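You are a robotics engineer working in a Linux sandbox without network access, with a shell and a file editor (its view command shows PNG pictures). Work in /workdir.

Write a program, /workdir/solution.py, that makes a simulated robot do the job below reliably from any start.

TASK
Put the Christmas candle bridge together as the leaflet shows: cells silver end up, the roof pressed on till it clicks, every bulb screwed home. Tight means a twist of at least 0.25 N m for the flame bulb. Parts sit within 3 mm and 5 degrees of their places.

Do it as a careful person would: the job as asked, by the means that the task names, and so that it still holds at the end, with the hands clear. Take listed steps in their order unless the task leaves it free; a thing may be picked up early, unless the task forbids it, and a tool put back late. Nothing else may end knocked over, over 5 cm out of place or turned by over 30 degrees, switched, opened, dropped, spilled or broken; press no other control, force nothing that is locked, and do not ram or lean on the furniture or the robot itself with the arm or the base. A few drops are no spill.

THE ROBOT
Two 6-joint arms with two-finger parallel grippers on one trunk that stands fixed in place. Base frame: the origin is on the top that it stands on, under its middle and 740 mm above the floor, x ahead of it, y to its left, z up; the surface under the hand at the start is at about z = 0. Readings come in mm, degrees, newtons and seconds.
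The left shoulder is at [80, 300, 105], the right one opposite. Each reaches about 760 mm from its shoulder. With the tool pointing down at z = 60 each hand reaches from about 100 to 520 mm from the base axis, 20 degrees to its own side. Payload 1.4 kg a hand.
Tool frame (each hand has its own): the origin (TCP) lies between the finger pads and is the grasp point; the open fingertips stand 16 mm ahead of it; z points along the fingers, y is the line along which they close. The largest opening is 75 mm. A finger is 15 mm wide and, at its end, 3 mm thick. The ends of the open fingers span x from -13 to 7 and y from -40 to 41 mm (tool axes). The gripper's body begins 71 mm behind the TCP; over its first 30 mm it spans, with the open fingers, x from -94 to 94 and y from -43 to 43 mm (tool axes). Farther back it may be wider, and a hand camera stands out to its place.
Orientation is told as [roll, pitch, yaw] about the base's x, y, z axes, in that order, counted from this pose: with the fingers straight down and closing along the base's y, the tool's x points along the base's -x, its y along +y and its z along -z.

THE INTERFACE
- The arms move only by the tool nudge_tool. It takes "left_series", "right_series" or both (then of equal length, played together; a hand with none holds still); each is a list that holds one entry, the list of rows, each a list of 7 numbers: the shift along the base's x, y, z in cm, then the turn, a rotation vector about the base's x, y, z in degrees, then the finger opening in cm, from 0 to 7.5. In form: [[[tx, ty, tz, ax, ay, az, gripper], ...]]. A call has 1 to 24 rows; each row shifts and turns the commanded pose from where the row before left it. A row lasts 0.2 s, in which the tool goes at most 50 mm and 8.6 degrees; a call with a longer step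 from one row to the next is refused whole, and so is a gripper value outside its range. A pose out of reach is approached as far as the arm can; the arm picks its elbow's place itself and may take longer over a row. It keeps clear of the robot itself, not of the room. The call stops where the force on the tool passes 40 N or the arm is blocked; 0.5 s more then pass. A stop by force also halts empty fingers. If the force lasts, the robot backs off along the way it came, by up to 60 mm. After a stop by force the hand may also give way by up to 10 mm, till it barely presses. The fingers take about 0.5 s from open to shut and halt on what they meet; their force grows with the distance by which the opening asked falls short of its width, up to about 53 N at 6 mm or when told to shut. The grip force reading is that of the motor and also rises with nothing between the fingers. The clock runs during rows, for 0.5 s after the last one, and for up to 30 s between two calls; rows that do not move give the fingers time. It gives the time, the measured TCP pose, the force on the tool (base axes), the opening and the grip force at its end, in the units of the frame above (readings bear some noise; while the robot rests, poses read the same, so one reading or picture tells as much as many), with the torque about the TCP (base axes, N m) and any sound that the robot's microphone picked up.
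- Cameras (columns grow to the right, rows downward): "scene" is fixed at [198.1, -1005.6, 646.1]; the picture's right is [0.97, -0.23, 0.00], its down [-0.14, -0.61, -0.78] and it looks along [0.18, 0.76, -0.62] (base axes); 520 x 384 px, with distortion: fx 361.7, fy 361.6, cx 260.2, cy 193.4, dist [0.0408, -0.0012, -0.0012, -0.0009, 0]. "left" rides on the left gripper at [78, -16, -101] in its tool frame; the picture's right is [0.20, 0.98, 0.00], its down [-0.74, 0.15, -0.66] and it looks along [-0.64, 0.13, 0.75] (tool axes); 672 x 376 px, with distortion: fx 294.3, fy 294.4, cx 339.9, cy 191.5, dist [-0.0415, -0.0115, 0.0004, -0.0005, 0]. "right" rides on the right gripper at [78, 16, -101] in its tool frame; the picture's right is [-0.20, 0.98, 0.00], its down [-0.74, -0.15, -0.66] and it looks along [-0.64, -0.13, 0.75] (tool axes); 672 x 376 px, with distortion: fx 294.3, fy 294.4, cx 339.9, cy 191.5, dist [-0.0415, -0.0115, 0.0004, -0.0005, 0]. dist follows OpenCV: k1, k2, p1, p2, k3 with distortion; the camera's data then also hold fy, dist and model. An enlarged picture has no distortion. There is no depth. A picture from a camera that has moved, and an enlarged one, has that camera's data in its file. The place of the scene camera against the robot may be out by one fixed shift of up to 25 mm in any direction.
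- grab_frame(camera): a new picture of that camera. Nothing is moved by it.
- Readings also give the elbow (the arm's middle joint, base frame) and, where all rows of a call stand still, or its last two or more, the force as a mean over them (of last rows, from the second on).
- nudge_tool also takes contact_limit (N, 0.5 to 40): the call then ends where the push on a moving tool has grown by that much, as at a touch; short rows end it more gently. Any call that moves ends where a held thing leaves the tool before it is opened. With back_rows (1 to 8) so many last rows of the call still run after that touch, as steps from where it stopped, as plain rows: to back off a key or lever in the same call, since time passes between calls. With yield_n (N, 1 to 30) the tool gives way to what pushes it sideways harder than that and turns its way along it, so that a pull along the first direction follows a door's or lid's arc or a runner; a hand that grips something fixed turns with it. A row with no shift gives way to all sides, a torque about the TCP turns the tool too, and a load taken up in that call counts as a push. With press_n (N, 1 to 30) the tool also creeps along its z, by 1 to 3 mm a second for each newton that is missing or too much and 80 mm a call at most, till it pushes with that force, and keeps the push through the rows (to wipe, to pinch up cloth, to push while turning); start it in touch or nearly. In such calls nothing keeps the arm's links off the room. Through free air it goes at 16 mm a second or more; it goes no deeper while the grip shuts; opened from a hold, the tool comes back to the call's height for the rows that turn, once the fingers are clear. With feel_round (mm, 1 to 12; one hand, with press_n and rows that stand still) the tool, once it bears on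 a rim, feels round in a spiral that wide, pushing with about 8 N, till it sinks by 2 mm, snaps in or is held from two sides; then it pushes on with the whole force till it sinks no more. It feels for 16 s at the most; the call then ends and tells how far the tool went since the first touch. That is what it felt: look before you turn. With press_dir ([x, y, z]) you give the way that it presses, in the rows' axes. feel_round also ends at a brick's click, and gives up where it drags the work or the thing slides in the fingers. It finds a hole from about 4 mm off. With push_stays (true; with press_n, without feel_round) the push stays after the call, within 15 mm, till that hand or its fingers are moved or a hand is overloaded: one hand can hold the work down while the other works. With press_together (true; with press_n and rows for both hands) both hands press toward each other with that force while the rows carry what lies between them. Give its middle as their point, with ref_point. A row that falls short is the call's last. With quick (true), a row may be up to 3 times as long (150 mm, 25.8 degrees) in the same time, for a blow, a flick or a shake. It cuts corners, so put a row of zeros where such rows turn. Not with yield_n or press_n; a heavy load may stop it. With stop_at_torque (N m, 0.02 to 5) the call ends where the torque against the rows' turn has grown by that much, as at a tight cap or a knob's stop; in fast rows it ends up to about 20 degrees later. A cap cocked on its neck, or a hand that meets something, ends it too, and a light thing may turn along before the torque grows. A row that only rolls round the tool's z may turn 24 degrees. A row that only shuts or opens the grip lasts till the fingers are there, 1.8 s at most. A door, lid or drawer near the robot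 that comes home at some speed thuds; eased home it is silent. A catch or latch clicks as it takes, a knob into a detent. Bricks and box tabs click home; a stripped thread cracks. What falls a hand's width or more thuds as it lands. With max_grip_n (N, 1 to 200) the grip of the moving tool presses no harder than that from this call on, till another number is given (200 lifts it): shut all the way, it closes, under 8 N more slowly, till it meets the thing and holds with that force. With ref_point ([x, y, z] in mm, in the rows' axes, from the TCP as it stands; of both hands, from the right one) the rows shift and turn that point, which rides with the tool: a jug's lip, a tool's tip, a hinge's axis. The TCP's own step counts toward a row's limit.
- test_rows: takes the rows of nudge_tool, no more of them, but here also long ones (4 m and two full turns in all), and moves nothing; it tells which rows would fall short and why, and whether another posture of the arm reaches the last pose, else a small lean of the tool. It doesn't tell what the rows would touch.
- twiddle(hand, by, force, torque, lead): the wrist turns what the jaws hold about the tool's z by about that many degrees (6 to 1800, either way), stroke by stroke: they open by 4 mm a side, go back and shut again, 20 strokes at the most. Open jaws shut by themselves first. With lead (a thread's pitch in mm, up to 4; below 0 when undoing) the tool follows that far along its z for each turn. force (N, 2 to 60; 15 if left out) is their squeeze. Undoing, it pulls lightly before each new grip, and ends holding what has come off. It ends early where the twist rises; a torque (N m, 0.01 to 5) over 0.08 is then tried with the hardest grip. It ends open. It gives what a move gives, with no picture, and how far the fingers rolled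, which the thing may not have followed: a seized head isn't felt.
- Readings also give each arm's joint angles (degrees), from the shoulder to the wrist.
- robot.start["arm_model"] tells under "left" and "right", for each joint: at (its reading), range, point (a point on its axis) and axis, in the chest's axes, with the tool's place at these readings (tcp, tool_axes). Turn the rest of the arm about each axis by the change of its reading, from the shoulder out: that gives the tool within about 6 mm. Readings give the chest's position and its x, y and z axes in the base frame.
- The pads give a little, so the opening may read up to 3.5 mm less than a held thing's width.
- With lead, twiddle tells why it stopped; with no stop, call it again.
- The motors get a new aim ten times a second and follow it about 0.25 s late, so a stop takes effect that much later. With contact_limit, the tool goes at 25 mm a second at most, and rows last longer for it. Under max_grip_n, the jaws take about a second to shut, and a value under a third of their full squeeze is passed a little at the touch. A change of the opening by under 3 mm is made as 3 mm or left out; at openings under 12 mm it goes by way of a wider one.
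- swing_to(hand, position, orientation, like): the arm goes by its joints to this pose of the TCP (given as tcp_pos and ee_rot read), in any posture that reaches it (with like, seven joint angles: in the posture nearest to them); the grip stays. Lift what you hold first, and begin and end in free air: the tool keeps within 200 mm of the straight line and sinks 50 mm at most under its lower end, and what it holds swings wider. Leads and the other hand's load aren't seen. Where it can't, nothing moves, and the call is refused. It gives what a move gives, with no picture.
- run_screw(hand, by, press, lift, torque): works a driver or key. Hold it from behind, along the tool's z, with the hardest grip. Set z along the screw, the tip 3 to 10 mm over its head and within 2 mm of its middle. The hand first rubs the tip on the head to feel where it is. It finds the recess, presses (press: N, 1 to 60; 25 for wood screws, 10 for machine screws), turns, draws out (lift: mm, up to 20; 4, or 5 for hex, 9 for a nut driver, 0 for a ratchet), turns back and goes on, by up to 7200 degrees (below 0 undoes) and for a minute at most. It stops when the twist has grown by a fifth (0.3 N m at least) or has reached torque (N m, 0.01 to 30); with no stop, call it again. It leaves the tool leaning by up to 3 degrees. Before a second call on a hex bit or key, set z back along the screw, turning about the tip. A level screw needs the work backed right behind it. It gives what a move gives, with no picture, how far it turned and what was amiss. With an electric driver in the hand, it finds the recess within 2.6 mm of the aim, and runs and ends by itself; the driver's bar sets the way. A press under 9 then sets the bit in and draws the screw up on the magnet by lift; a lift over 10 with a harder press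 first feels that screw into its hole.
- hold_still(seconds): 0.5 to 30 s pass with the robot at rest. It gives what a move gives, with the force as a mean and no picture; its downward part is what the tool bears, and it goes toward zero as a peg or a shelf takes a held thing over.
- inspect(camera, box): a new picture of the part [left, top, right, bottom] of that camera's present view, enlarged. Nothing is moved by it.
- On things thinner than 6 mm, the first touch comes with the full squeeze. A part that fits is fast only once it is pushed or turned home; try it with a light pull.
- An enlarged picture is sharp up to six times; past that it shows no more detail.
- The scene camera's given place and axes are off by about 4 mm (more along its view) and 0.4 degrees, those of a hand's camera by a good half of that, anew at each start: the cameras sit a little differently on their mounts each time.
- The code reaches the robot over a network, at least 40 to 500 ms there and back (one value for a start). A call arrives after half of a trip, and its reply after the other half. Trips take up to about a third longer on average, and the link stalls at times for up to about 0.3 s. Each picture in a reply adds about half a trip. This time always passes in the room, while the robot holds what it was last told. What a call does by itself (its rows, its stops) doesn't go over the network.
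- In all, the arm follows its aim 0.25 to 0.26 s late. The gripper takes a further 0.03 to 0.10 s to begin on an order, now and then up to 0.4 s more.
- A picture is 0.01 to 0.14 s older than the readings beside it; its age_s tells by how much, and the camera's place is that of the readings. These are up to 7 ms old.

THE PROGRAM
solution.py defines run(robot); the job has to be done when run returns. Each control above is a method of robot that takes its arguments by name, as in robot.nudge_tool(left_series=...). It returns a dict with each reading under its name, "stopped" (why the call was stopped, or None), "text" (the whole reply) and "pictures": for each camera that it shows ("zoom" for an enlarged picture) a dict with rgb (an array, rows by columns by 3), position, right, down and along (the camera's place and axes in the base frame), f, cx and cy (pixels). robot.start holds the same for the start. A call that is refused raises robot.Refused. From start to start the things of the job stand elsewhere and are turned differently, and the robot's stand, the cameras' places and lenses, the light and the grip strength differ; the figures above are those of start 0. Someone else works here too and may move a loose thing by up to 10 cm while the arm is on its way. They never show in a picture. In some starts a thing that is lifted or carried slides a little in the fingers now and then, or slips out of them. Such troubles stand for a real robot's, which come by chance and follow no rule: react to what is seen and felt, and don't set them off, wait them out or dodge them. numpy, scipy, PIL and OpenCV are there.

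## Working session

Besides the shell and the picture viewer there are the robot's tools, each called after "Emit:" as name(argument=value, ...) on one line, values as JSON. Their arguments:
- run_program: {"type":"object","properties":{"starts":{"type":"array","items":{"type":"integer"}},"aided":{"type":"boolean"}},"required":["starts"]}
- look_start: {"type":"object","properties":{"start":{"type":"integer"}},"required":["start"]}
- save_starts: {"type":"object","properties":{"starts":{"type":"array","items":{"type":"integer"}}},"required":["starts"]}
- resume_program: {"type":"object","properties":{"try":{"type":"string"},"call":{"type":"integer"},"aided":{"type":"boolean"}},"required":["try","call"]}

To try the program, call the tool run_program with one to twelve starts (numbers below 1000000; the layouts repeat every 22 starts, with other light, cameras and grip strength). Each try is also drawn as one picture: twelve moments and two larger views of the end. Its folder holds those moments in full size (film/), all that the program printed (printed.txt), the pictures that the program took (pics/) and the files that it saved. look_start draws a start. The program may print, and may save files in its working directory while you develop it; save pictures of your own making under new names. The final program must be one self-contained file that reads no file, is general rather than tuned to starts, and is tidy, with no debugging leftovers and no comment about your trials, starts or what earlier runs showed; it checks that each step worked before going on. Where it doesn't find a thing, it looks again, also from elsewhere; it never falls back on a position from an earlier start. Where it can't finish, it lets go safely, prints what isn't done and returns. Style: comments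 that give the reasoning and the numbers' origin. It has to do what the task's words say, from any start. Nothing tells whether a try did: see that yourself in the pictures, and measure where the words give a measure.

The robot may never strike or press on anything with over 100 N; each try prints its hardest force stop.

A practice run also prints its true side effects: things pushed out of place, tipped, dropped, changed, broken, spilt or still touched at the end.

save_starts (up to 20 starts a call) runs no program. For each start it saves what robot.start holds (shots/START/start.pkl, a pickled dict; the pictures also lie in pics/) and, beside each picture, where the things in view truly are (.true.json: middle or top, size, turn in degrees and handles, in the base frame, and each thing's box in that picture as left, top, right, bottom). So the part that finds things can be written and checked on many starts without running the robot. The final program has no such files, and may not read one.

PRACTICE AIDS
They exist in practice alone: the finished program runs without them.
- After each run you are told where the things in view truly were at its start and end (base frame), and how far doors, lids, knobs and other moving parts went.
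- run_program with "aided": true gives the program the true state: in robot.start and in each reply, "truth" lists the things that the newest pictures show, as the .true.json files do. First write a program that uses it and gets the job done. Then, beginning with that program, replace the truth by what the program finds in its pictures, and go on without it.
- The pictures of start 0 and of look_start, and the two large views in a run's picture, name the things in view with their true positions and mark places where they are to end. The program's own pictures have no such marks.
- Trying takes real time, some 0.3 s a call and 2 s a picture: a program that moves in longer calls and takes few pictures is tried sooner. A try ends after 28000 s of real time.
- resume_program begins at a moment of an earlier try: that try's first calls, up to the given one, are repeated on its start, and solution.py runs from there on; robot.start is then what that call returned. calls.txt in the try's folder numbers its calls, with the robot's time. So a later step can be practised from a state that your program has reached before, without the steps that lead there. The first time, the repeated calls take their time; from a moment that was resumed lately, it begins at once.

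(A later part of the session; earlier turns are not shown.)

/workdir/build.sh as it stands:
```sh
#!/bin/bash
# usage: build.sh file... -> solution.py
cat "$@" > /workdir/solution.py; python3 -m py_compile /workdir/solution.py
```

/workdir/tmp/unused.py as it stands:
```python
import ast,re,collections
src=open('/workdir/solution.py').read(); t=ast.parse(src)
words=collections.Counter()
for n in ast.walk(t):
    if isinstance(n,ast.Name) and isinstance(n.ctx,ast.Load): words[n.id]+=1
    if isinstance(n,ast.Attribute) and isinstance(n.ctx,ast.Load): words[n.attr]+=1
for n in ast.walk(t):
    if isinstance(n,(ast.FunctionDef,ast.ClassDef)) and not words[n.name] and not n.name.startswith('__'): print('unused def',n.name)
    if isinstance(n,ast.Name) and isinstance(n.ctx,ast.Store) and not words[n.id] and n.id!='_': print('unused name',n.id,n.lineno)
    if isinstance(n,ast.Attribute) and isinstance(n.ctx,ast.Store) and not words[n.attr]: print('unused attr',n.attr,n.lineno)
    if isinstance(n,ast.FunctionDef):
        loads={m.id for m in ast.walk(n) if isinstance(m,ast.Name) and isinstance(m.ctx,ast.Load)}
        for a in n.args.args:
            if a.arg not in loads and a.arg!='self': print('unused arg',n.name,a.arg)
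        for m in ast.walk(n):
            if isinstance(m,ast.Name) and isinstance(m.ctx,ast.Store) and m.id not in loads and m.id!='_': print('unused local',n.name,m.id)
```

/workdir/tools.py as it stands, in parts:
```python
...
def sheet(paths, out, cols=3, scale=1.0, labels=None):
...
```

```bash
cd /workdir && ./build.sh src/[a-z]_*.py src/z_run.txt && python3 tmp/unused.py; awk 'length>134{print FNR": "length}' solution.py; grep -n -i -E "open\(|pickle|truth|trial|debug|layout" solution.py; mkdir -p old/v044 && cp src/* solution.py old/v044/; md5sum solution.py; wc -l solution.py
```

```text
unused def run
dac31b5415d840d5c4e1977354b7ff51  solution.py
2571 solution.py
```

Emit:
run_program(starts=[200,203,206,209])

```text
start 200: the program ran to its end; ended at 2208 s after 1237 calls; force stops 0; side effects: none; picture: runs/044_start200/film.png
truly, at the start (base frame, mm): drip dish middle [287.0, 371.0, 6.0], turned -163.0 degrees; candle sleeve middle [328.0, 340.0, 10.0], turned 55.0 degrees; drip dish middle [453.0, 471.0, 6.0], turned -10.0 degrees; candle sleeve middle [278.0, 430.0, 31.0], turned -17.0 degrees; drip dish middle [270.0, 239.0, 6.0], turned 39.0 degrees; candle sleeve middle [449.0, 378.0, 31.0], turned 68.0 degrees; drip dish middle [232.0, -13.0, 6.0], turned 107.0 degrees; drip dish middle [119.0, -74.0, 6.0], turned 53.0 degrees; candle sleeve middle [192.0, 313.0, 31.0], turned -11.0 degrees; green cell middle [285.0, 51.0, 25.0], turned 78.0 degrees; green cell middle [329.0, -492.0, 25.0], turned -5.0 degrees; flame bulb middle [269.0, -270.0, 10.0], turned -149.0 degrees; flame bulb middle [349.0, -396.0, 10.0], turned -1.0 degrees; flame bulb middle [411.0, -519.0, 10.0], turned -66.0 degrees; flame bulb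 middle [229.0, -248.0, 10.0], turned 7.0 degrees; flame bulb middle [202.0, -328.0, 10.0], turned -7.0 degrees
truly, at the end (base frame, mm): drip dish middle [413.0, 73.0, 70.0], turned 146.0 degrees; candle sleeve middle [414.0, 145.0, 74.0], turned -138.0 degrees; drip dish middle [414.0, 145.0, 46.0], turned -171.0 degrees; candle sleeve middle [414.0, -71.0, 98.0], turned -75.0 degrees; drip dish middle [414.0, 1.0, 94.0], turned -105.0 degrees; candle sleeve middle [413.0, -143.0, 74.0], turned -30.0 degrees; drip dish middle [414.0, -71.0, 70.0], turned 94.0 degrees; candle sleeve middle [414.0, 73.0, 98.0], turned 173.0 degrees; drip dish middle [414.0, -143.0, 46.0], turned 3.0 degrees; candle sleeve middle [414.0, 1.0, 122.0], turned -61.0 degrees; flame bulb middle [413.0, -71.0, 148.0], turned -40.0 degrees; flame bulb middle [414.0, 73.0, 148.0], turned 178.0 degrees; flame bulb middle [414.0, 145.0, 124.0], turned -61.0 degrees; flame bulb middle [414.0, 1.0, 172.0], turned 41.0 degrees; flame bulb middle [413.0, -143.0, 124.0], turned 18.0 degrees; cottage roof middle [344.0, 1.0, 67.0], turned 90.0 degrees
dish 4: the left arm was stopped on its way: stopped in row 6 (left hand): the held thing left the tool; the commanded pose is now the measured one
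dish 3: the dish has left the fingers
The candle bridge is put together.

start 203: the simulator could not run this start; take another

start 206: the program ran to its end; ended at 2275 s after 1403 calls; force stops 0; side effects: none; picture: runs/044_start206/film.png
truly, at the start (base frame, mm): drip dish middle [605.0, 270.0, 6.0], turned 52.0 degrees; candle sleeve middle [379.0, 400.0, 31.0], turned -76.0 degrees; drip dish middle [289.0, 434.0, 6.0], turned 103.0 degrees; candle sleeve middle [450.0, 135.0, 10.0], turned -96.0 degrees; drip dish middle [288.0, 239.0, 6.0], turned 76.0 degrees; candle sleeve middle [206.0, 78.0, 31.0], turned -171.0 degrees; drip dish middle [93.0, 68.0, 6.0], turned -72.0 degrees; candle sleeve middle [187.0, 397.0, 31.0], turned -52.0 degrees; drip dish middle [245.0, 20.0, 6.0], turned 113.0 degrees; candle sleeve middle [169.0, 253.0, 31.0], turned 65.0 degrees; flame bulb middle [413.0, -595.0, 10.0], turned -63.0 degrees; flame bulb middle [450.0, -466.0, 10.0], turned -25.0 degrees; flame bulb middle [464.0, -561.0, 10.0], turned -169.0 degrees; flame bulb middle [339.0, -351.0, 10.0], turned -77.0 degrees; flame bulb middle [480.0, -378.0, 10.0], turned -1.0 degrees; cottage roof middle [308.0, -551.0, 21.0], turned 5.0 degrees
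truly, at the end (base frame, mm): drip dish middle [412.0, -100.0, 94.0], turned -36.0 degrees; candle sleeve middle [413.0, -173.0, 98.0], turned 173.0 degrees; drip dish middle [414.0, -28.0, 70.0], turned -78.0 degrees; candle sleeve middle [412.0, -100.0, 122.0], turned 8.0 degrees; drip dish middle [412.0, -173.0, 70.0], turned 65.0 degrees; candle sleeve middle [413.0, 43.0, 74.0], turned 159.0 degrees; drip dish middle [413.0, 43.0, 46.0], turned -92.0 degrees; candle sleeve middle [413.0, -28.0, 98.0], turned 123.0 degrees; candle sleeve middle [412.0, -245.0, 74.0], turned -33.0 degrees; flame bulb middle [413.0, -28.0, 148.0], turned -141.0 degrees; flame bulb middle [413.0, 44.0, 124.0], turned -107.0 degrees; flame bulb middle [413.0, -100.0, 172.0], turned 70.0 degrees; flame bulb middle [412.0, -244.0, 124.0], turned -30.0 degrees; flame bulb middle [412.0, -172.0, 148.0], turned -108.0 degrees; cottage roof middle [343.0, -100.0, 67.0], turned 90.0 degrees; bulb holder middle [390.0, -445.0, 9.0], turned -90.0 degrees
sleeve 4: the sleeve does not go in
The candle bridge is put together.

start 209: the program ran to its end; ended at 2038 s after 1297 calls; force stops 0; side effects: none; picture: runs/044_start209/film.png
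truly, at the start (base frame, mm): drip dish middle [343.0, 276.0, 6.0], turned -79.0 degrees; candle sleeve middle [378.0, -64.0, 43.0], turned 112.0 degrees; drip dish middle [284.0, 147.0, 6.0], turned 67.0 degrees; candle sleeve middle [486.0, -186.0, 31.0], turned -71.0 degrees; drip dish middle [251.0, -122.0, 6.0], turned 66.0 degrees; candle sleeve middle [436.0, 2.0, 31.0], turned 140.0 degrees; drip dish middle [183.0, -42.0, 6.0], turned 158.0 degrees; candle sleeve middle [265.0, 77.0, 43.0], turned -100.0 degrees; drip dish middle [261.0, 61.0, 6.0], turned 123.0 degrees; candle sleeve middle [276.0, -63.0, 31.0], turned 27.0 degrees; green cell middle [167.0, -306.0, 25.0], turned -30.0 degrees; green cell middle [255.0, -785.0, 25.0], turned 177.0 degrees; flame bulb middle [347.0, -687.0, 10.0], turned 155.0 degrees; flame bulb middle [435.0, -547.0, 10.0], turned 133.0 degrees; flame bulb middle [264.0, -720.0, 10.0], turned 9.0 degrees; flame bulb middle [263.0, -606.0, 10.0], turned 112.0 degrees
truly, at the end (base frame, mm): drip dish middle [414.0, -227.0, 70.0], turned -157.0 degrees; candle sleeve middle [415.0, -371.0, 98.0], turned 48.0 degrees; drip dish middle [414.0, -155.0, 46.0], turned 135.0 degrees; candle sleeve middle [415.0, -299.0, 122.0], turned -115.0 degrees; drip dish middle [415.0, -371.0, 70.0], turned 77.0 degrees; candle sleeve middle [415.0, -443.0, 74.0], turned -22.0 degrees; drip dish middle [415.0, -443.0, 46.0], turned -73.0 degrees; candle sleeve middle [414.0, -227.0, 98.0], turned 116.0 degrees; drip dish middle [414.0, -299.0, 94.0], turned 3.0 degrees; candle sleeve middle [414.0, -155.0, 74.0], turned -107.0 degrees; green cell middle [345.0, -316.0, 43.0], turned -79.0 degrees; flame bulb middle [414.0, -227.0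, 148.0], turned -134.0 degrees; flame bulb middle [415.0, -371.0, 148.0], turned -65.0 degrees; flame bulb middle [414.0, -155.0, 124.0], turned 34.0 degrees; flame bulb middle [415.0, -443.0, 124.0], turned -78.0 degrees; flame bulb middle [414.0, -299.0, 172.0], turned -6.0 degrees
the roof: the roof is not where it was
the roof: the roof is not where it was
dish 4: the dish has shifted in the fingers
bulb 4: the bulb is not where it was
The candle bridge is put together.
```

View /workdir/runs/044_start209/film.png

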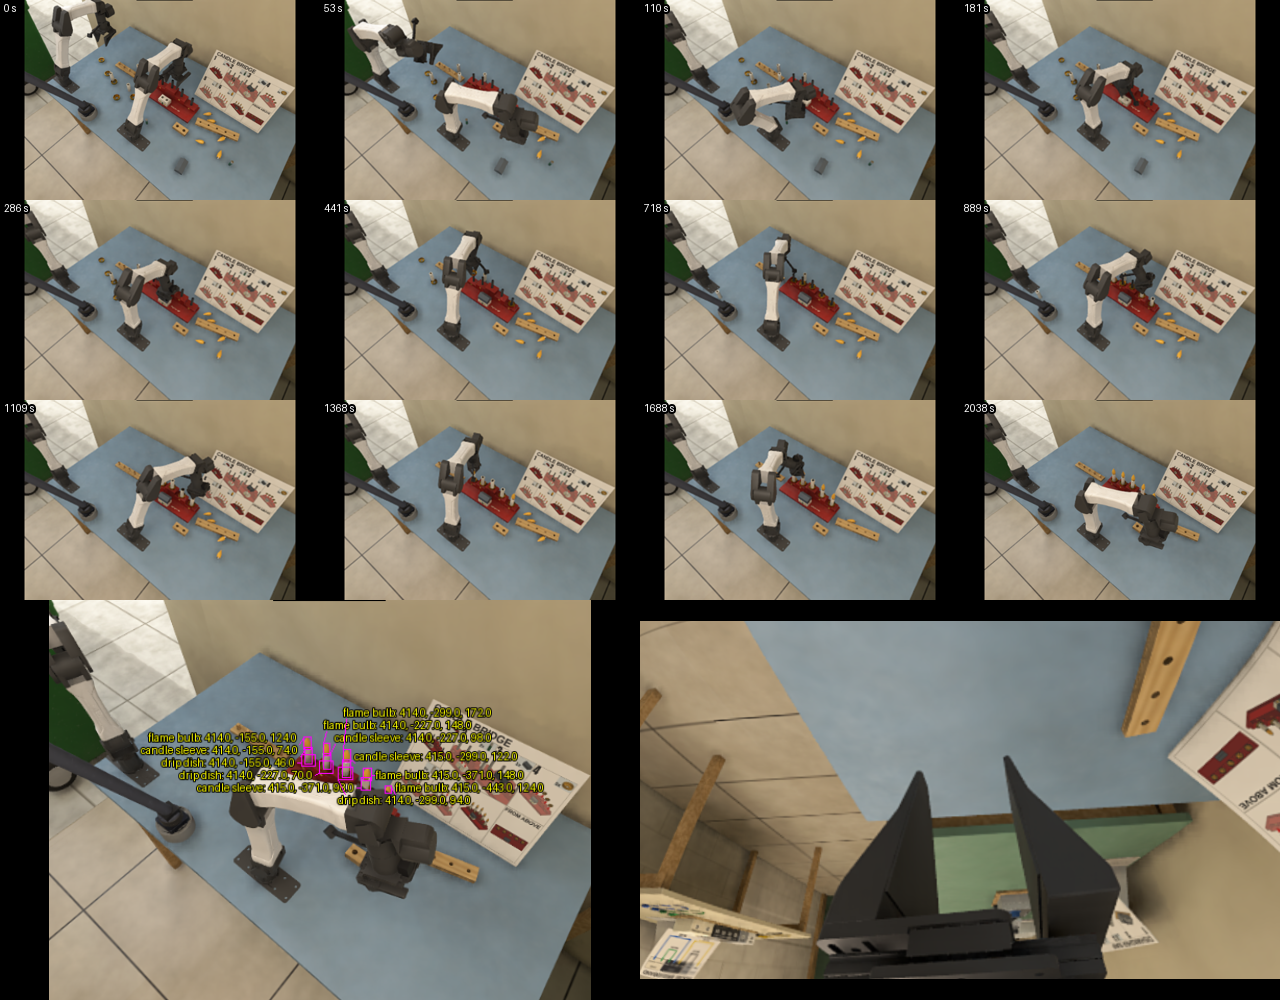

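```bash
cd /workdir; ls runs/044_start209 runs/044_start209/film; ls runs/044_start209/pics | tail -6; head -5 runs/044_start209/calls.txt | cut -c1-300; tail -12 runs/044_start209/calls.txt | cut -c1-300; grep -c . runs/044_start209/calls.txt; grep -n -i "snap\|thud\|pop" runs/044_start*/calls.txt | cut -c1-200 | head
```

```text
runs/044_start209:
calls.txt
film
film.png
pics
printed.txt
solution.py

runs/044_start209/film:
00_0s.png
01_53s.png
02_110s.png
03_181s.png
04_286s.png
05_441s.png
06_718s.png
07_889s.png
08_1109s.png
09_1368s.png
10_1688s.png
11_2038s.png
978_zoom.json
978_zoom.png
988_zoom.json
988_zoom.png
997_zoom.json
997_zoom.png
1 2.7 s nudge_tool
2 5.5 s nudge_tool
3 9.6 s nudge_tool
4 9.7 s grab_frame
5 13.3 s nudge_tool
1286 2019.3 s nudge_tool
1287 2021.0 s nudge_tool
1288 2022.0 s nudge_tool
1289 2024.3 s nudge_tool
1290 2026.6 s nudge_tool
1291 2028.8 s nudge_tool
1292 2029.7 s nudge_tool
1293 2031.5 s nudge_tool
1294 2031.7 s inspect
1295 2032.9 s nudge_tool
1296 2034.5 s nudge_tool
1297 2037.8 s nudge_tool
1297
```

```bash
cd /workdir && cat > tmp/chk.py <<'EOF'
# chk.py RUNPREFIX : per try, the cells before the roof, and late views of the bridge
from dev import *
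ims=[]; labels=[]
for d in sorted(glob.glob(f'runs/{sys.argv[1]}*')):
    fs=sorted((f for f in glob.glob(d+'/pics/*.png') if not os.path.basename(f).startswith('000')),key=lambda f:int(os.path.basename(f).split('_')[0]))
    if len(fs)<100: continue
    def share(f,fn):
        b,g,r=np.moveaxis(cv2.resize(cv2.imread(f),(168,94),interpolation=cv2.INTER_AREA).astype(float)+4,-1,0); return fn(r,g,b).mean()
    green=lambda r,g,b:(r+b<1.7*g)&(r<0.7*g)&(b<g); red=lambda r,g,b:np.maximum(g,b)<0.55*r
    early=[f for f in fs[:len(fs)//3] if 'zoom' in f]
    k=max(i for i,f in enumerate(early) if share(f,green)>0.01 and share(f,red)>0.05)
    nxt=[i for i in range(k+1,len(early)) if share(early[i],red)<0.04]
    whole=[f for f in fs[len(fs)*2//3:] if 'zoom' not in f and share(f,red)>0.04]
    pick=[early[nxt[0]-1],whole[-2],whole[-1]]
    ims+=[cv2.resize(cv2.imread(f),(480,270)) for f in pick]; labels+=[d[9:]+' '+os.path.basename(f)[:-4] for f in pick]
    f=sorted(glob.glob(d+'/film/*.png'))[-2]; im=cv2.imread(f); b,g,r=np.moveaxis(im.astype(float)+4,-1,0)
    m=cv2.erode(red(r,g,b).astype(np.uint8),np.ones((3,3),np.uint8)); n,_,st,ce=cv2.connectedComponentsWithStats(m); u,v=ce[1+st[1:,4].argmax()]
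    ims.append(cv2.resize(cv2.getRectSubPix(im,(im.shape[1]*2//5,im.shape[1]*9//40),(u,v-12)),(480,270),interpolation=cv2.INTER_CUBIC)); labels.append(os.path.basename(f))
sheet(ims,'tmp/a.png',4,1,labels=labels)
EOF
./py tmp/chk.py 044
```

```text
(no output)
```

View /workdir/tmp/a.png

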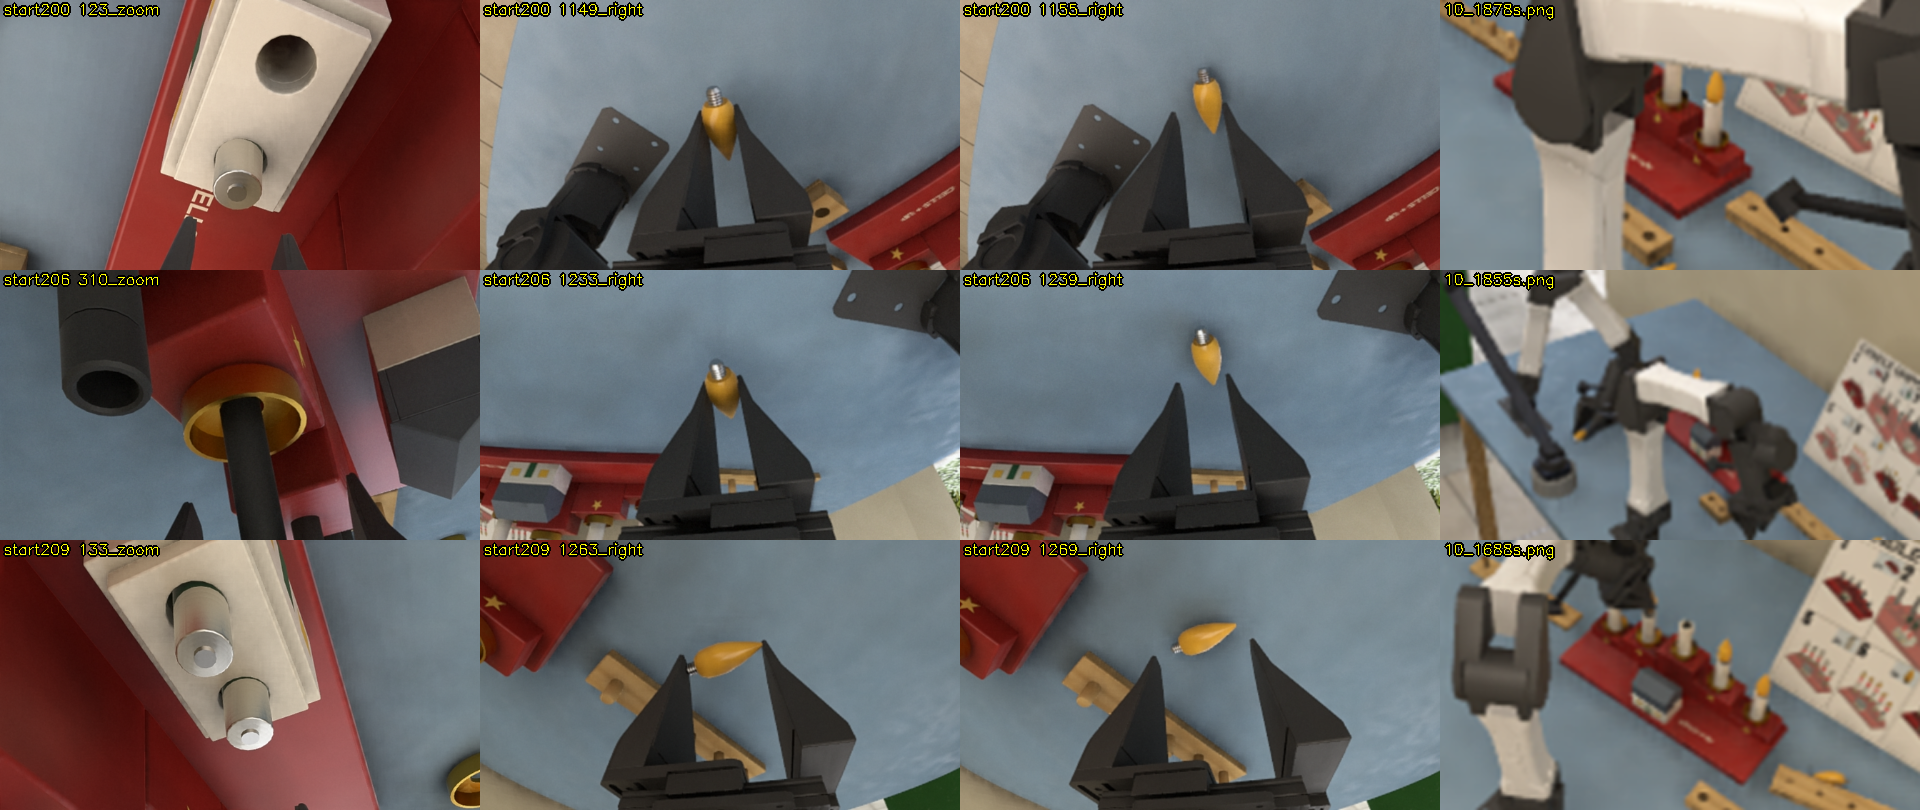

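```bash
cd /workdir && cat > tmp/chk.py <<'EOF'
# chk.py RUNPREFIX : per try, the last close view of the first episodes at the cottage, and the clearest late scene view
from dev import *
ims=[]; labels=[]
for d in sorted(glob.glob(f'runs/{sys.argv[1]}*')):
    fs=sorted((f for f in glob.glob(d+'/pics/*.png') if not os.path.basename(f).startswith('000')),key=lambda f:int(os.path.basename(f).split('_')[0]))
    if len(fs)<100: continue
    def share(f,fn):
        b,g,r=np.moveaxis(cv2.resize(cv2.imread(f),(168,94),interpolation=cv2.INTER_AREA).astype(float)+4,-1,0); return fn(r,g,b).mean()
    red=lambda r,g,b:np.maximum(g,b)<0.6*r
    early=[f for f in fs[:len(fs)//3] if 'zoom' in f]; at=[share(f,red)>0.1 for f in early]
    ends=[i for i in range(3,len(early)-1) if all(at[i-3:i+1]) and not at[i+1]]
    pick=[early[i] for i in ends[:3]]
    ims+=[cv2.resize(cv2.imread(f),(480,270)) for f in pick]; labels+=[d[9:]+' '+os.path.basename(f)[:-4] for f in pick]
    best=None
    for f in sorted(glob.glob(d+'/film/*.png'))[-3:]:
        im=cv2.imread(f); b,g,r=np.moveaxis(im.astype(float)+4,-1,0)
        m=cv2.dilate(cv2.erode(red(r,g,b).astype(np.uint8),np.ones((3,3),np.uint8)),np.ones((5,5),np.uint8)); n,_,st,ce=cv2.connectedComponentsWithStats(m); k=1+st[1:,4].argmax()
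        if best is None or st[k,4]>0.8*best[0]: best=(st[k,4],f,im,ce[k])
    _,f,im,(u,v)=best
    ims.append(cv2.resize(cv2.getRectSubPix(im,(im.shape[1]*2//5,im.shape[1]*9//40),(u,v-12)),(480,270),interpolation=cv2.INTER_CUBIC)); labels.append(os.path.basename(f))
sheet(ims,'tmp/a.png',4,1,labels=labels)
EOF
./py tmp/chk.py 044
```

```text
(no output)
```

View /workdir/tmp/a.png

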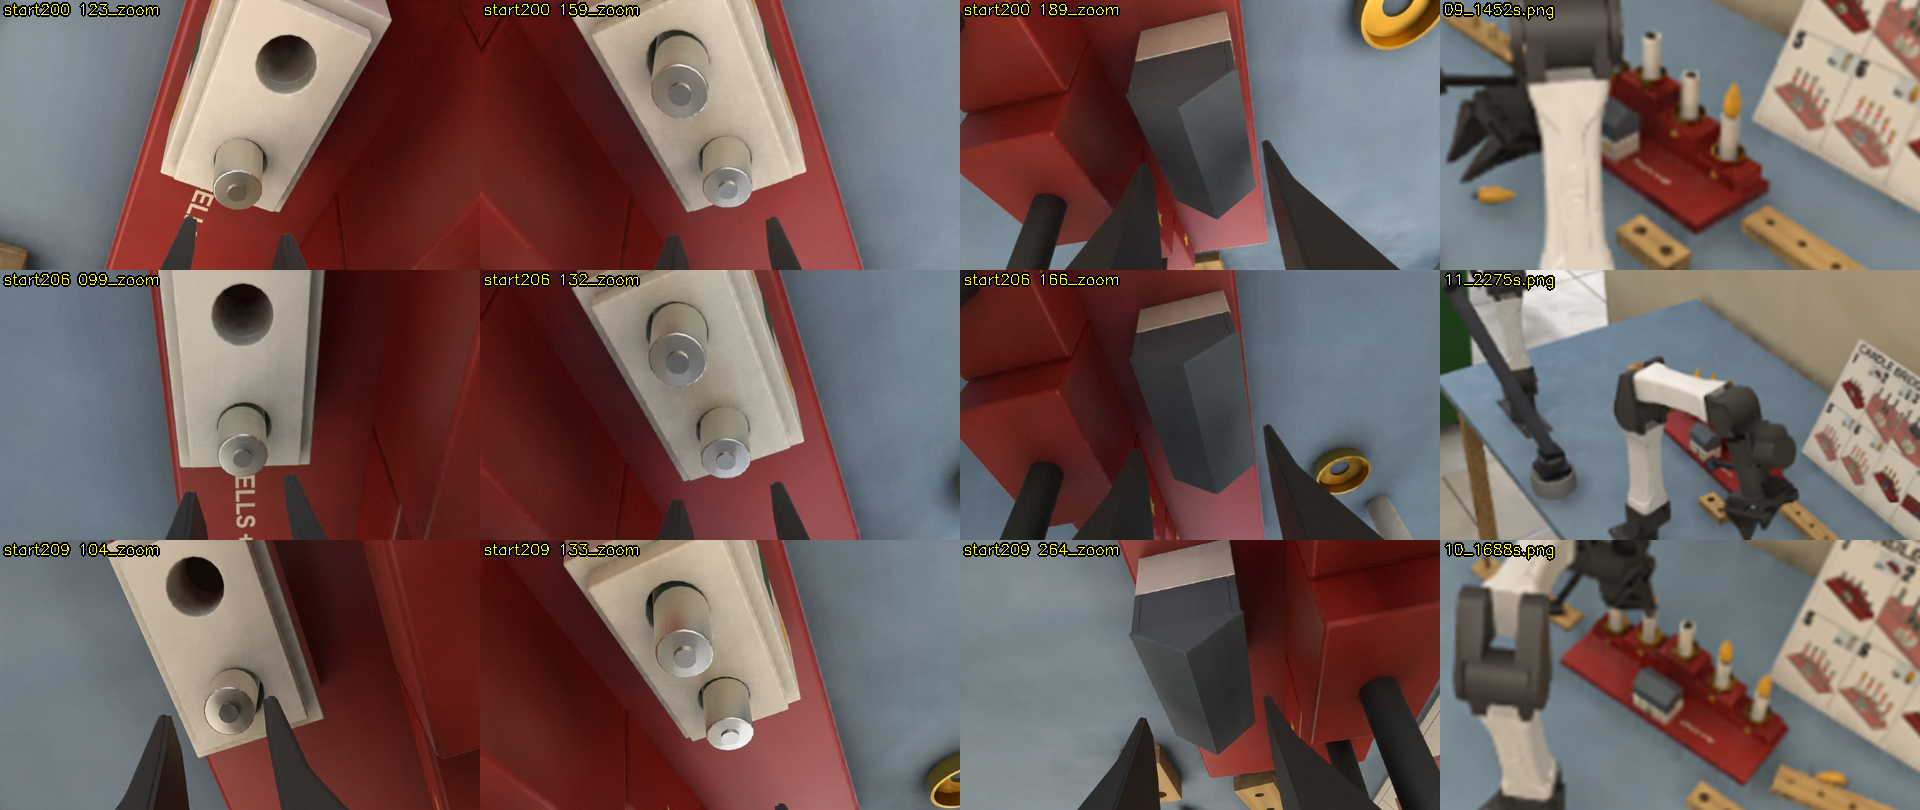

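```bash
cd /workdir && md5sum solution.py && wc -l solution.py && ls | head -50
```

```text
dac31b5415d840d5c4e1977354b7ff51  solution.py
2571 solution.py
__pycache__
b.sh
build.sh
dev.py
kin.py
old
pics
py
runs
shapefit.py
shots
solution.py
src
start0
states
tmp
tools.py
truth.py
```

Emit:
run_program(starts=[218,211,214,217], aided=false)

```text
start 218: the program ran to its end; ended at 2695 s after 1844 calls; force stops 0; side effects: none; picture: runs/045_start218/film.png
truly, at the start (base frame, mm): drip dish middle [135.0, 219.0, 6.0], turned 105.0 degrees; candle sleeve middle [13.0, -134.0, 31.0], turned -47.0 degrees; drip dish middle [208.0, -275.0, 6.0], turned -172.0 degrees; drip dish middle [138.0, -125.0, 6.0], turned -125.0 degrees; candle sleeve middle [15.0, 105.0, 31.0], turned 41.0 degrees; drip dish middle [311.0, 178.0, 6.0], turned -83.0 degrees; candle sleeve middle [107.0, -42.0, 31.0], turned 69.0 degrees; drip dish middle [320.0, -300.0, 6.0], turned 130.0 degrees; candle sleeve middle [105.0, -189.0, 31.0], turned 59.0 degrees; green cell middle [163.0, -347.0, 25.0], turned 126.0 degrees; green cell middle [386.0, -492.0, 25.0], turned 109.0 degrees; flame bulb middle [700.0, -601.0, 10.0], turned -162.0 degrees; flame bulb middle [538.0, -408.0, 10.0], turned 147.0 degrees; flame bulb middle [355.0, -339.0, 10.0], turned -61.0 degrees; flame bulb middle [725.0, -402.0, 10.0], turned 152.0 degrees; flame bulb middle [638.0, -363.0, 10.0], turned 134.0 degrees
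truly, at the end (base frame, mm): drip dish middle [435.0, -203.0, 94.0], turned -8.0 degrees; candle sleeve middle [535.0, -305.0, 74.0], turned -62.0 degrees; drip dish middle [335.0, -99.0, 46.0], turned 84.0 degrees; candle sleeve middle [385.0, -151.0, 98.0], turned -14.0 degrees; drip dish middle [534.0, -306.0, 46.0], turned 70.0 degrees; candle sleeve middle [434.0, -202.0, 122.0], turned -2.0 degrees; drip dish middle [485.0, -254.0, 70.0], turned -136.0 degrees; candle sleeve middle [334.0, -100.0, 74.0], turned -17.0 degrees; drip dish middle [384.0, -152.0, 70.0], turned 97.0 degrees; candle sleeve middle [484.0, -255.0, 98.0], turned -59.0 degrees; flame bulb middle [502.0, 233.0, 4.0], turned -134.0 degrees; flame bulb middle [334.0, -99.0, 124.0], turned 122.0 degrees; flame bulb middle [535.0, -306.0, 124.0], turned 0.0 degrees; flame bulb middle [485.0, -254.0, 148.0], turned -26.0 degrees; flame bulb middle [-148.0, 90.0, 10.0], turned 57.0 degrees; cottage roof middle [384.0, -251.0, 67.0], turned 135.0 degrees
the roof: the roof is not where it was
dish 3: the dish does not sit in the fingers as it should
sleeve 3: the sleeve has shifted in the fingers
bulb 4: no bulb can be reached
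bulb 4: no bulb can be reached
bulb 4: the right arm was stopped on its way: stopped in row 24 (right hand): the held thing left the tool; the commanded pose is now the measured one
bulb 4: no bulb can be reached
bulb 4: the left arm was stopped on its way: out of reach
bulb 4: the left arm was stopped on its way: out of reach
bulb 4: the left arm was stopped on its way: out of reach
bulb 4: the left arm was stopped on its way: out of reach
bulb 4: the left arm was stopped on its way: out of reach
bulb 4: the left arm was stopped on its way: out of reach
bulb 4: the left arm was stopped on its way: out of reach
bulb 4: the left arm was stopped on its way: out of reach
Not done: bulb 4, bulb 3

start 211: the program ran to its end; ended at 2341 s after 1388 calls; force stops 0; side effects: none; picture: runs/045_start211/film.png
truly, at the start (base frame, mm): drip dish middle [286.0, 222.0, 6.0], turned -165.0 degrees; candle sleeve middle [437.0, 329.0, 31.0], turned -153.0 degrees; drip dish middle [478.0, 341.0, 6.0], turned 158.0 degrees; candle sleeve middle [488.0, -27.0, 31.0], turned -12.0 degrees; drip dish middle [202.0, 72.0, 6.0], turned -54.0 degrees; candle sleeve middle [376.0, 314.0, 10.0], turned 65.0 degrees; drip dish middle [518.0, -142.0, 6.0], turned 126.0 degrees; candle sleeve middle [191.0, 111.0, 10.0], turned -92.0 degrees; drip dish middle [189.0, -4.0, 6.0], turned -1.0 degrees; candle sleeve middle [330.0, 146.0, 10.0], turned -98.0 degrees; green cell middle [225.0, -225.0, 25.0], turned -178.0 degrees; green cell middle [216.0, -479.0, 25.0], turned -22.0 degrees; flame bulb middle [467.0, -684.0, 10.0], turned 53.0 degrees; flame bulb middle [356.0, -580.0, 10.0], turned -93.0 degrees; flame bulb middle [453.0, -552.0, 10.0],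 turned 170.0 degrees; flame bulb middle [209.0, -547.0, 10.0], turned 136.0 degrees
truly, at the end (base frame, mm): drip dish middle [413.0, -271.0, 70.0], turned -176.0 degrees; candle sleeve middle [414.0, -56.0, 74.0], turned 115.0 degrees; drip dish middle [413.0, -200.0, 94.0], turned -33.0 degrees; candle sleeve middle [413.0, -343.0, 74.0], turned 28.0 degrees; drip dish middle [413.0, -128.0, 70.0], turned -137.0 degrees; candle sleeve middle [413.0, -200.0, 122.0], turned -87.0 degrees; drip dish middle [413.0, -55.0, 46.0], turned 124.0 degrees; candle sleeve middle [414.0, -272.0, 98.0], turned -7.0 degrees; drip dish middle [413.0, -344.0, 46.0], turned 157.0 degrees; candle sleeve middle [414.0, -128.0, 98.0], turned 97.0 degrees; flame bulb middle [413.0, -128.0, 148.0], turned -5.0 degrees; flame bulb middle [413.0, -200.0, 172.0], turned -6.0 degrees; flame bulb middle [414.0, -56.0, 124.0], turned -21.0 degrees; flame bulb middle [413.0, -272.0, 148.0], turned -63.0 degrees; flame bulb middle [413.0, -344.0, 124.0], turned 5.0 degrees; cell holder middle [255.0, -380.0, 11.0], turned -90.0 degrees
dish 2: the right arm was stopped on its way: it ended far from its aim
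The candle bridge is put together.

start 214: the program ran to its end; ended at 1860 s after 1211 calls; force stops 0; side effects: none; picture: runs/045_start214/film.png
truly, at the start (base frame, mm): drip dish middle [240.0, 411.0, 6.0], turned 114.0 degrees; candle sleeve middle [176.0, 257.0, 31.0], turned 26.0 degrees; drip dish middle [189.0, 198.0, 6.0], turned -159.0 degrees; candle sleeve middle [344.0, 537.0, 31.0], turned -110.0 degrees; drip dish middle [221.0, 335.0, 6.0], turned 9.0 degrees; candle sleeve middle [485.0, 408.0, 31.0], turned 107.0 degrees; drip dish middle [193.0, 120.0, 6.0], turned -81.0 degrees; candle sleeve middle [166.0, 339.0, 31.0], turned 94.0 degrees; drip dish middle [205.0, -58.0, 6.0], turned -70.0 degrees; candle sleeve middle [216.0, 79.0, 31.0], turned 152.0 degrees; green cell middle [254.0, -70.0, 25.0], turned 89.0 degrees; green cell middle [326.0, -325.0, 25.0], turned 151.0 degrees; flame bulb middle [337.0, -251.0, 10.0], turned 37.0 degrees; flame bulb middle [363.0, -497.0, 10.0], turned 114.0 degrees; flame bulb middle [247.0, -410.0, 10.0], turned -128.0 degrees; flame bulb middle [476.0, -264.0, 10.0], turned 121.0 degrees
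truly, at the end (base frame, mm): drip dish middle [413.0, 144.0, 46.0], turned -82.0 degrees; candle sleeve middle [412.0, 72.0, 98.0], turned -26.0 degrees; drip dish middle [413.0, 73.0, 70.0], turned -70.0 degrees; candle sleeve middle [412.0, -71.0, 98.0], turned -160.0 degrees; drip dish middle [412.0, 1.0, 94.0], turned 149.0 degrees; candle sleeve middle [412.0, 145.0, 74.0], turned -165.0 degrees; drip dish middle [412.0, -144.0, 46.0], turned -133.0 degrees; candle sleeve middle [412.0, 0.0, 122.0], turned 23.0 degrees; drip dish middle [412.0, -72.0, 70.0], turned -111.0 degrees; candle sleeve middle [411.0, -144.0, 74.0], turned 120.0 degrees; flame bulb middle [412.0, 0.0, 172.0], turned -70.0 degrees; flame bulb middle [413.0, 72.0, 148.0], turned -87.0 degrees; flame bulb middle [412.0, -144.0, 124.0], turned 48.0 degrees; flame bulb middle [413.0, 144.0, 124.0], turned -32.0 degrees; flame bulb middle [412.0, -72.0, 148.0], turned -50.0 degrees; cottage roof middle [342.0, 0.0, 67.0], turned -91.0 degrees
bulb 4: the bulb is not where it was
The candle bridge is put together.

start 217: the program ran to its end; ended at 2105 s after 1212 calls; force stops 0; side effects: none; picture: runs/045_start217/film.png
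truly, at the start (base frame, mm): drip dish middle [546.0, 241.0, 6.0], turned 90.0 degrees; candle sleeve middle [475.0, 176.0, 31.0], turned -51.0 degrees; drip dish middle [263.0, 270.0, 6.0], turned 79.0 degrees; candle sleeve middle [439.0, 520.0, 31.0], turned 89.0 degrees; drip dish middle [309.0, 465.0, 6.0], turned 66.0 degrees; candle sleeve middle [342.0, 312.0, 31.0], turned 72.0 degrees; drip dish middle [273.0, 362.0, 6.0], turned 27.0 degrees; candle sleeve middle [328.0, 263.0, 10.0], turned 90.0 degrees; drip dish middle [529.0, 21.0, 6.0], turned -60.0 degrees; candle sleeve middle [242.0, -54.0, 31.0], turned 108.0 degrees; green cell middle [200.0, -53.0, 25.0], turned -48.0 degrees; green cell middle [518.0, -252.0, 25.0], turned -94.0 degrees; flame bulb middle [464.0, -395.0, 10.0], turned 10.0 degrees; flame bulb middle [483.0, -106.0, 10.0], turned 11.0 degrees; flame bulb middle [413.0, -386.0, 36.0], turned 136.0 degrees; flame bulb middle [395.0, -507.0, 10.0], turned -54.0 degrees
truly, at the end (base frame, mm): drip dish middle [414.0, 144.0, 46.0], turned -31.0 degrees; candle sleeve middle [414.0, 72.0, 98.0], turned -1.0 degrees; drip dish middle [414.0, 0.0, 94.0], turned 88.0 degrees; candle sleeve middle [414.0, 144.0, 74.0], turned 144.0 degrees; drip dish middle [414.0, -72.0, 70.0], turned -44.0 degrees; candle sleeve middle [414.0, -144.0, 74.0], turned -60.0 degrees; drip dish middle [413.0, 72.0, 70.0], turned -147.0 degrees; candle sleeve middle [414.0, 0.0, 122.0], turned -158.0 degrees; drip dish middle [414.0, -144.0, 46.0], turned -43.0 degrees; candle sleeve middle [414.0, -72.0, 98.0], turned 129.0 degrees; flame bulb middle [414.0, 144.0, 124.0], turned 28.0 degrees; flame bulb middle [414.0, -72.0, 148.0], turned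 -58.0 degrees; flame bulb middle [414.0, -144.0, 124.0], turned 47.0 degrees; flame bulb middle [414.0, 72.0, 148.0], turned -80.0 degrees; flame bulb middle [453.0, -343.0, 10.0], turned 147.0 degrees; cottage roof middle [344.0, 0.0, 67.0], turned 91.0 degrees
bulb 3: the right hand was stopped: it ended far from its aim
bulb 3: the right hand was stopped: it ended far from its aim
bulb 3: no bulb can be reached
bulb 3: no bulb can be reached
bulb 3: the right hand was stopped: it ended far from its aim
bulb 3: the right hand was stopped: it ended far from its aim
bulb 3: the right hand does not get to its place
bulb 3: the right hand does not get to its place
bulb 3: the right hand does not get to its place
bulb 3: the right hand does not get to its place
bulb 3: the right hand does not get to its place
bulb 3: the right hand does not get to its place
Not done: bulb 3
```

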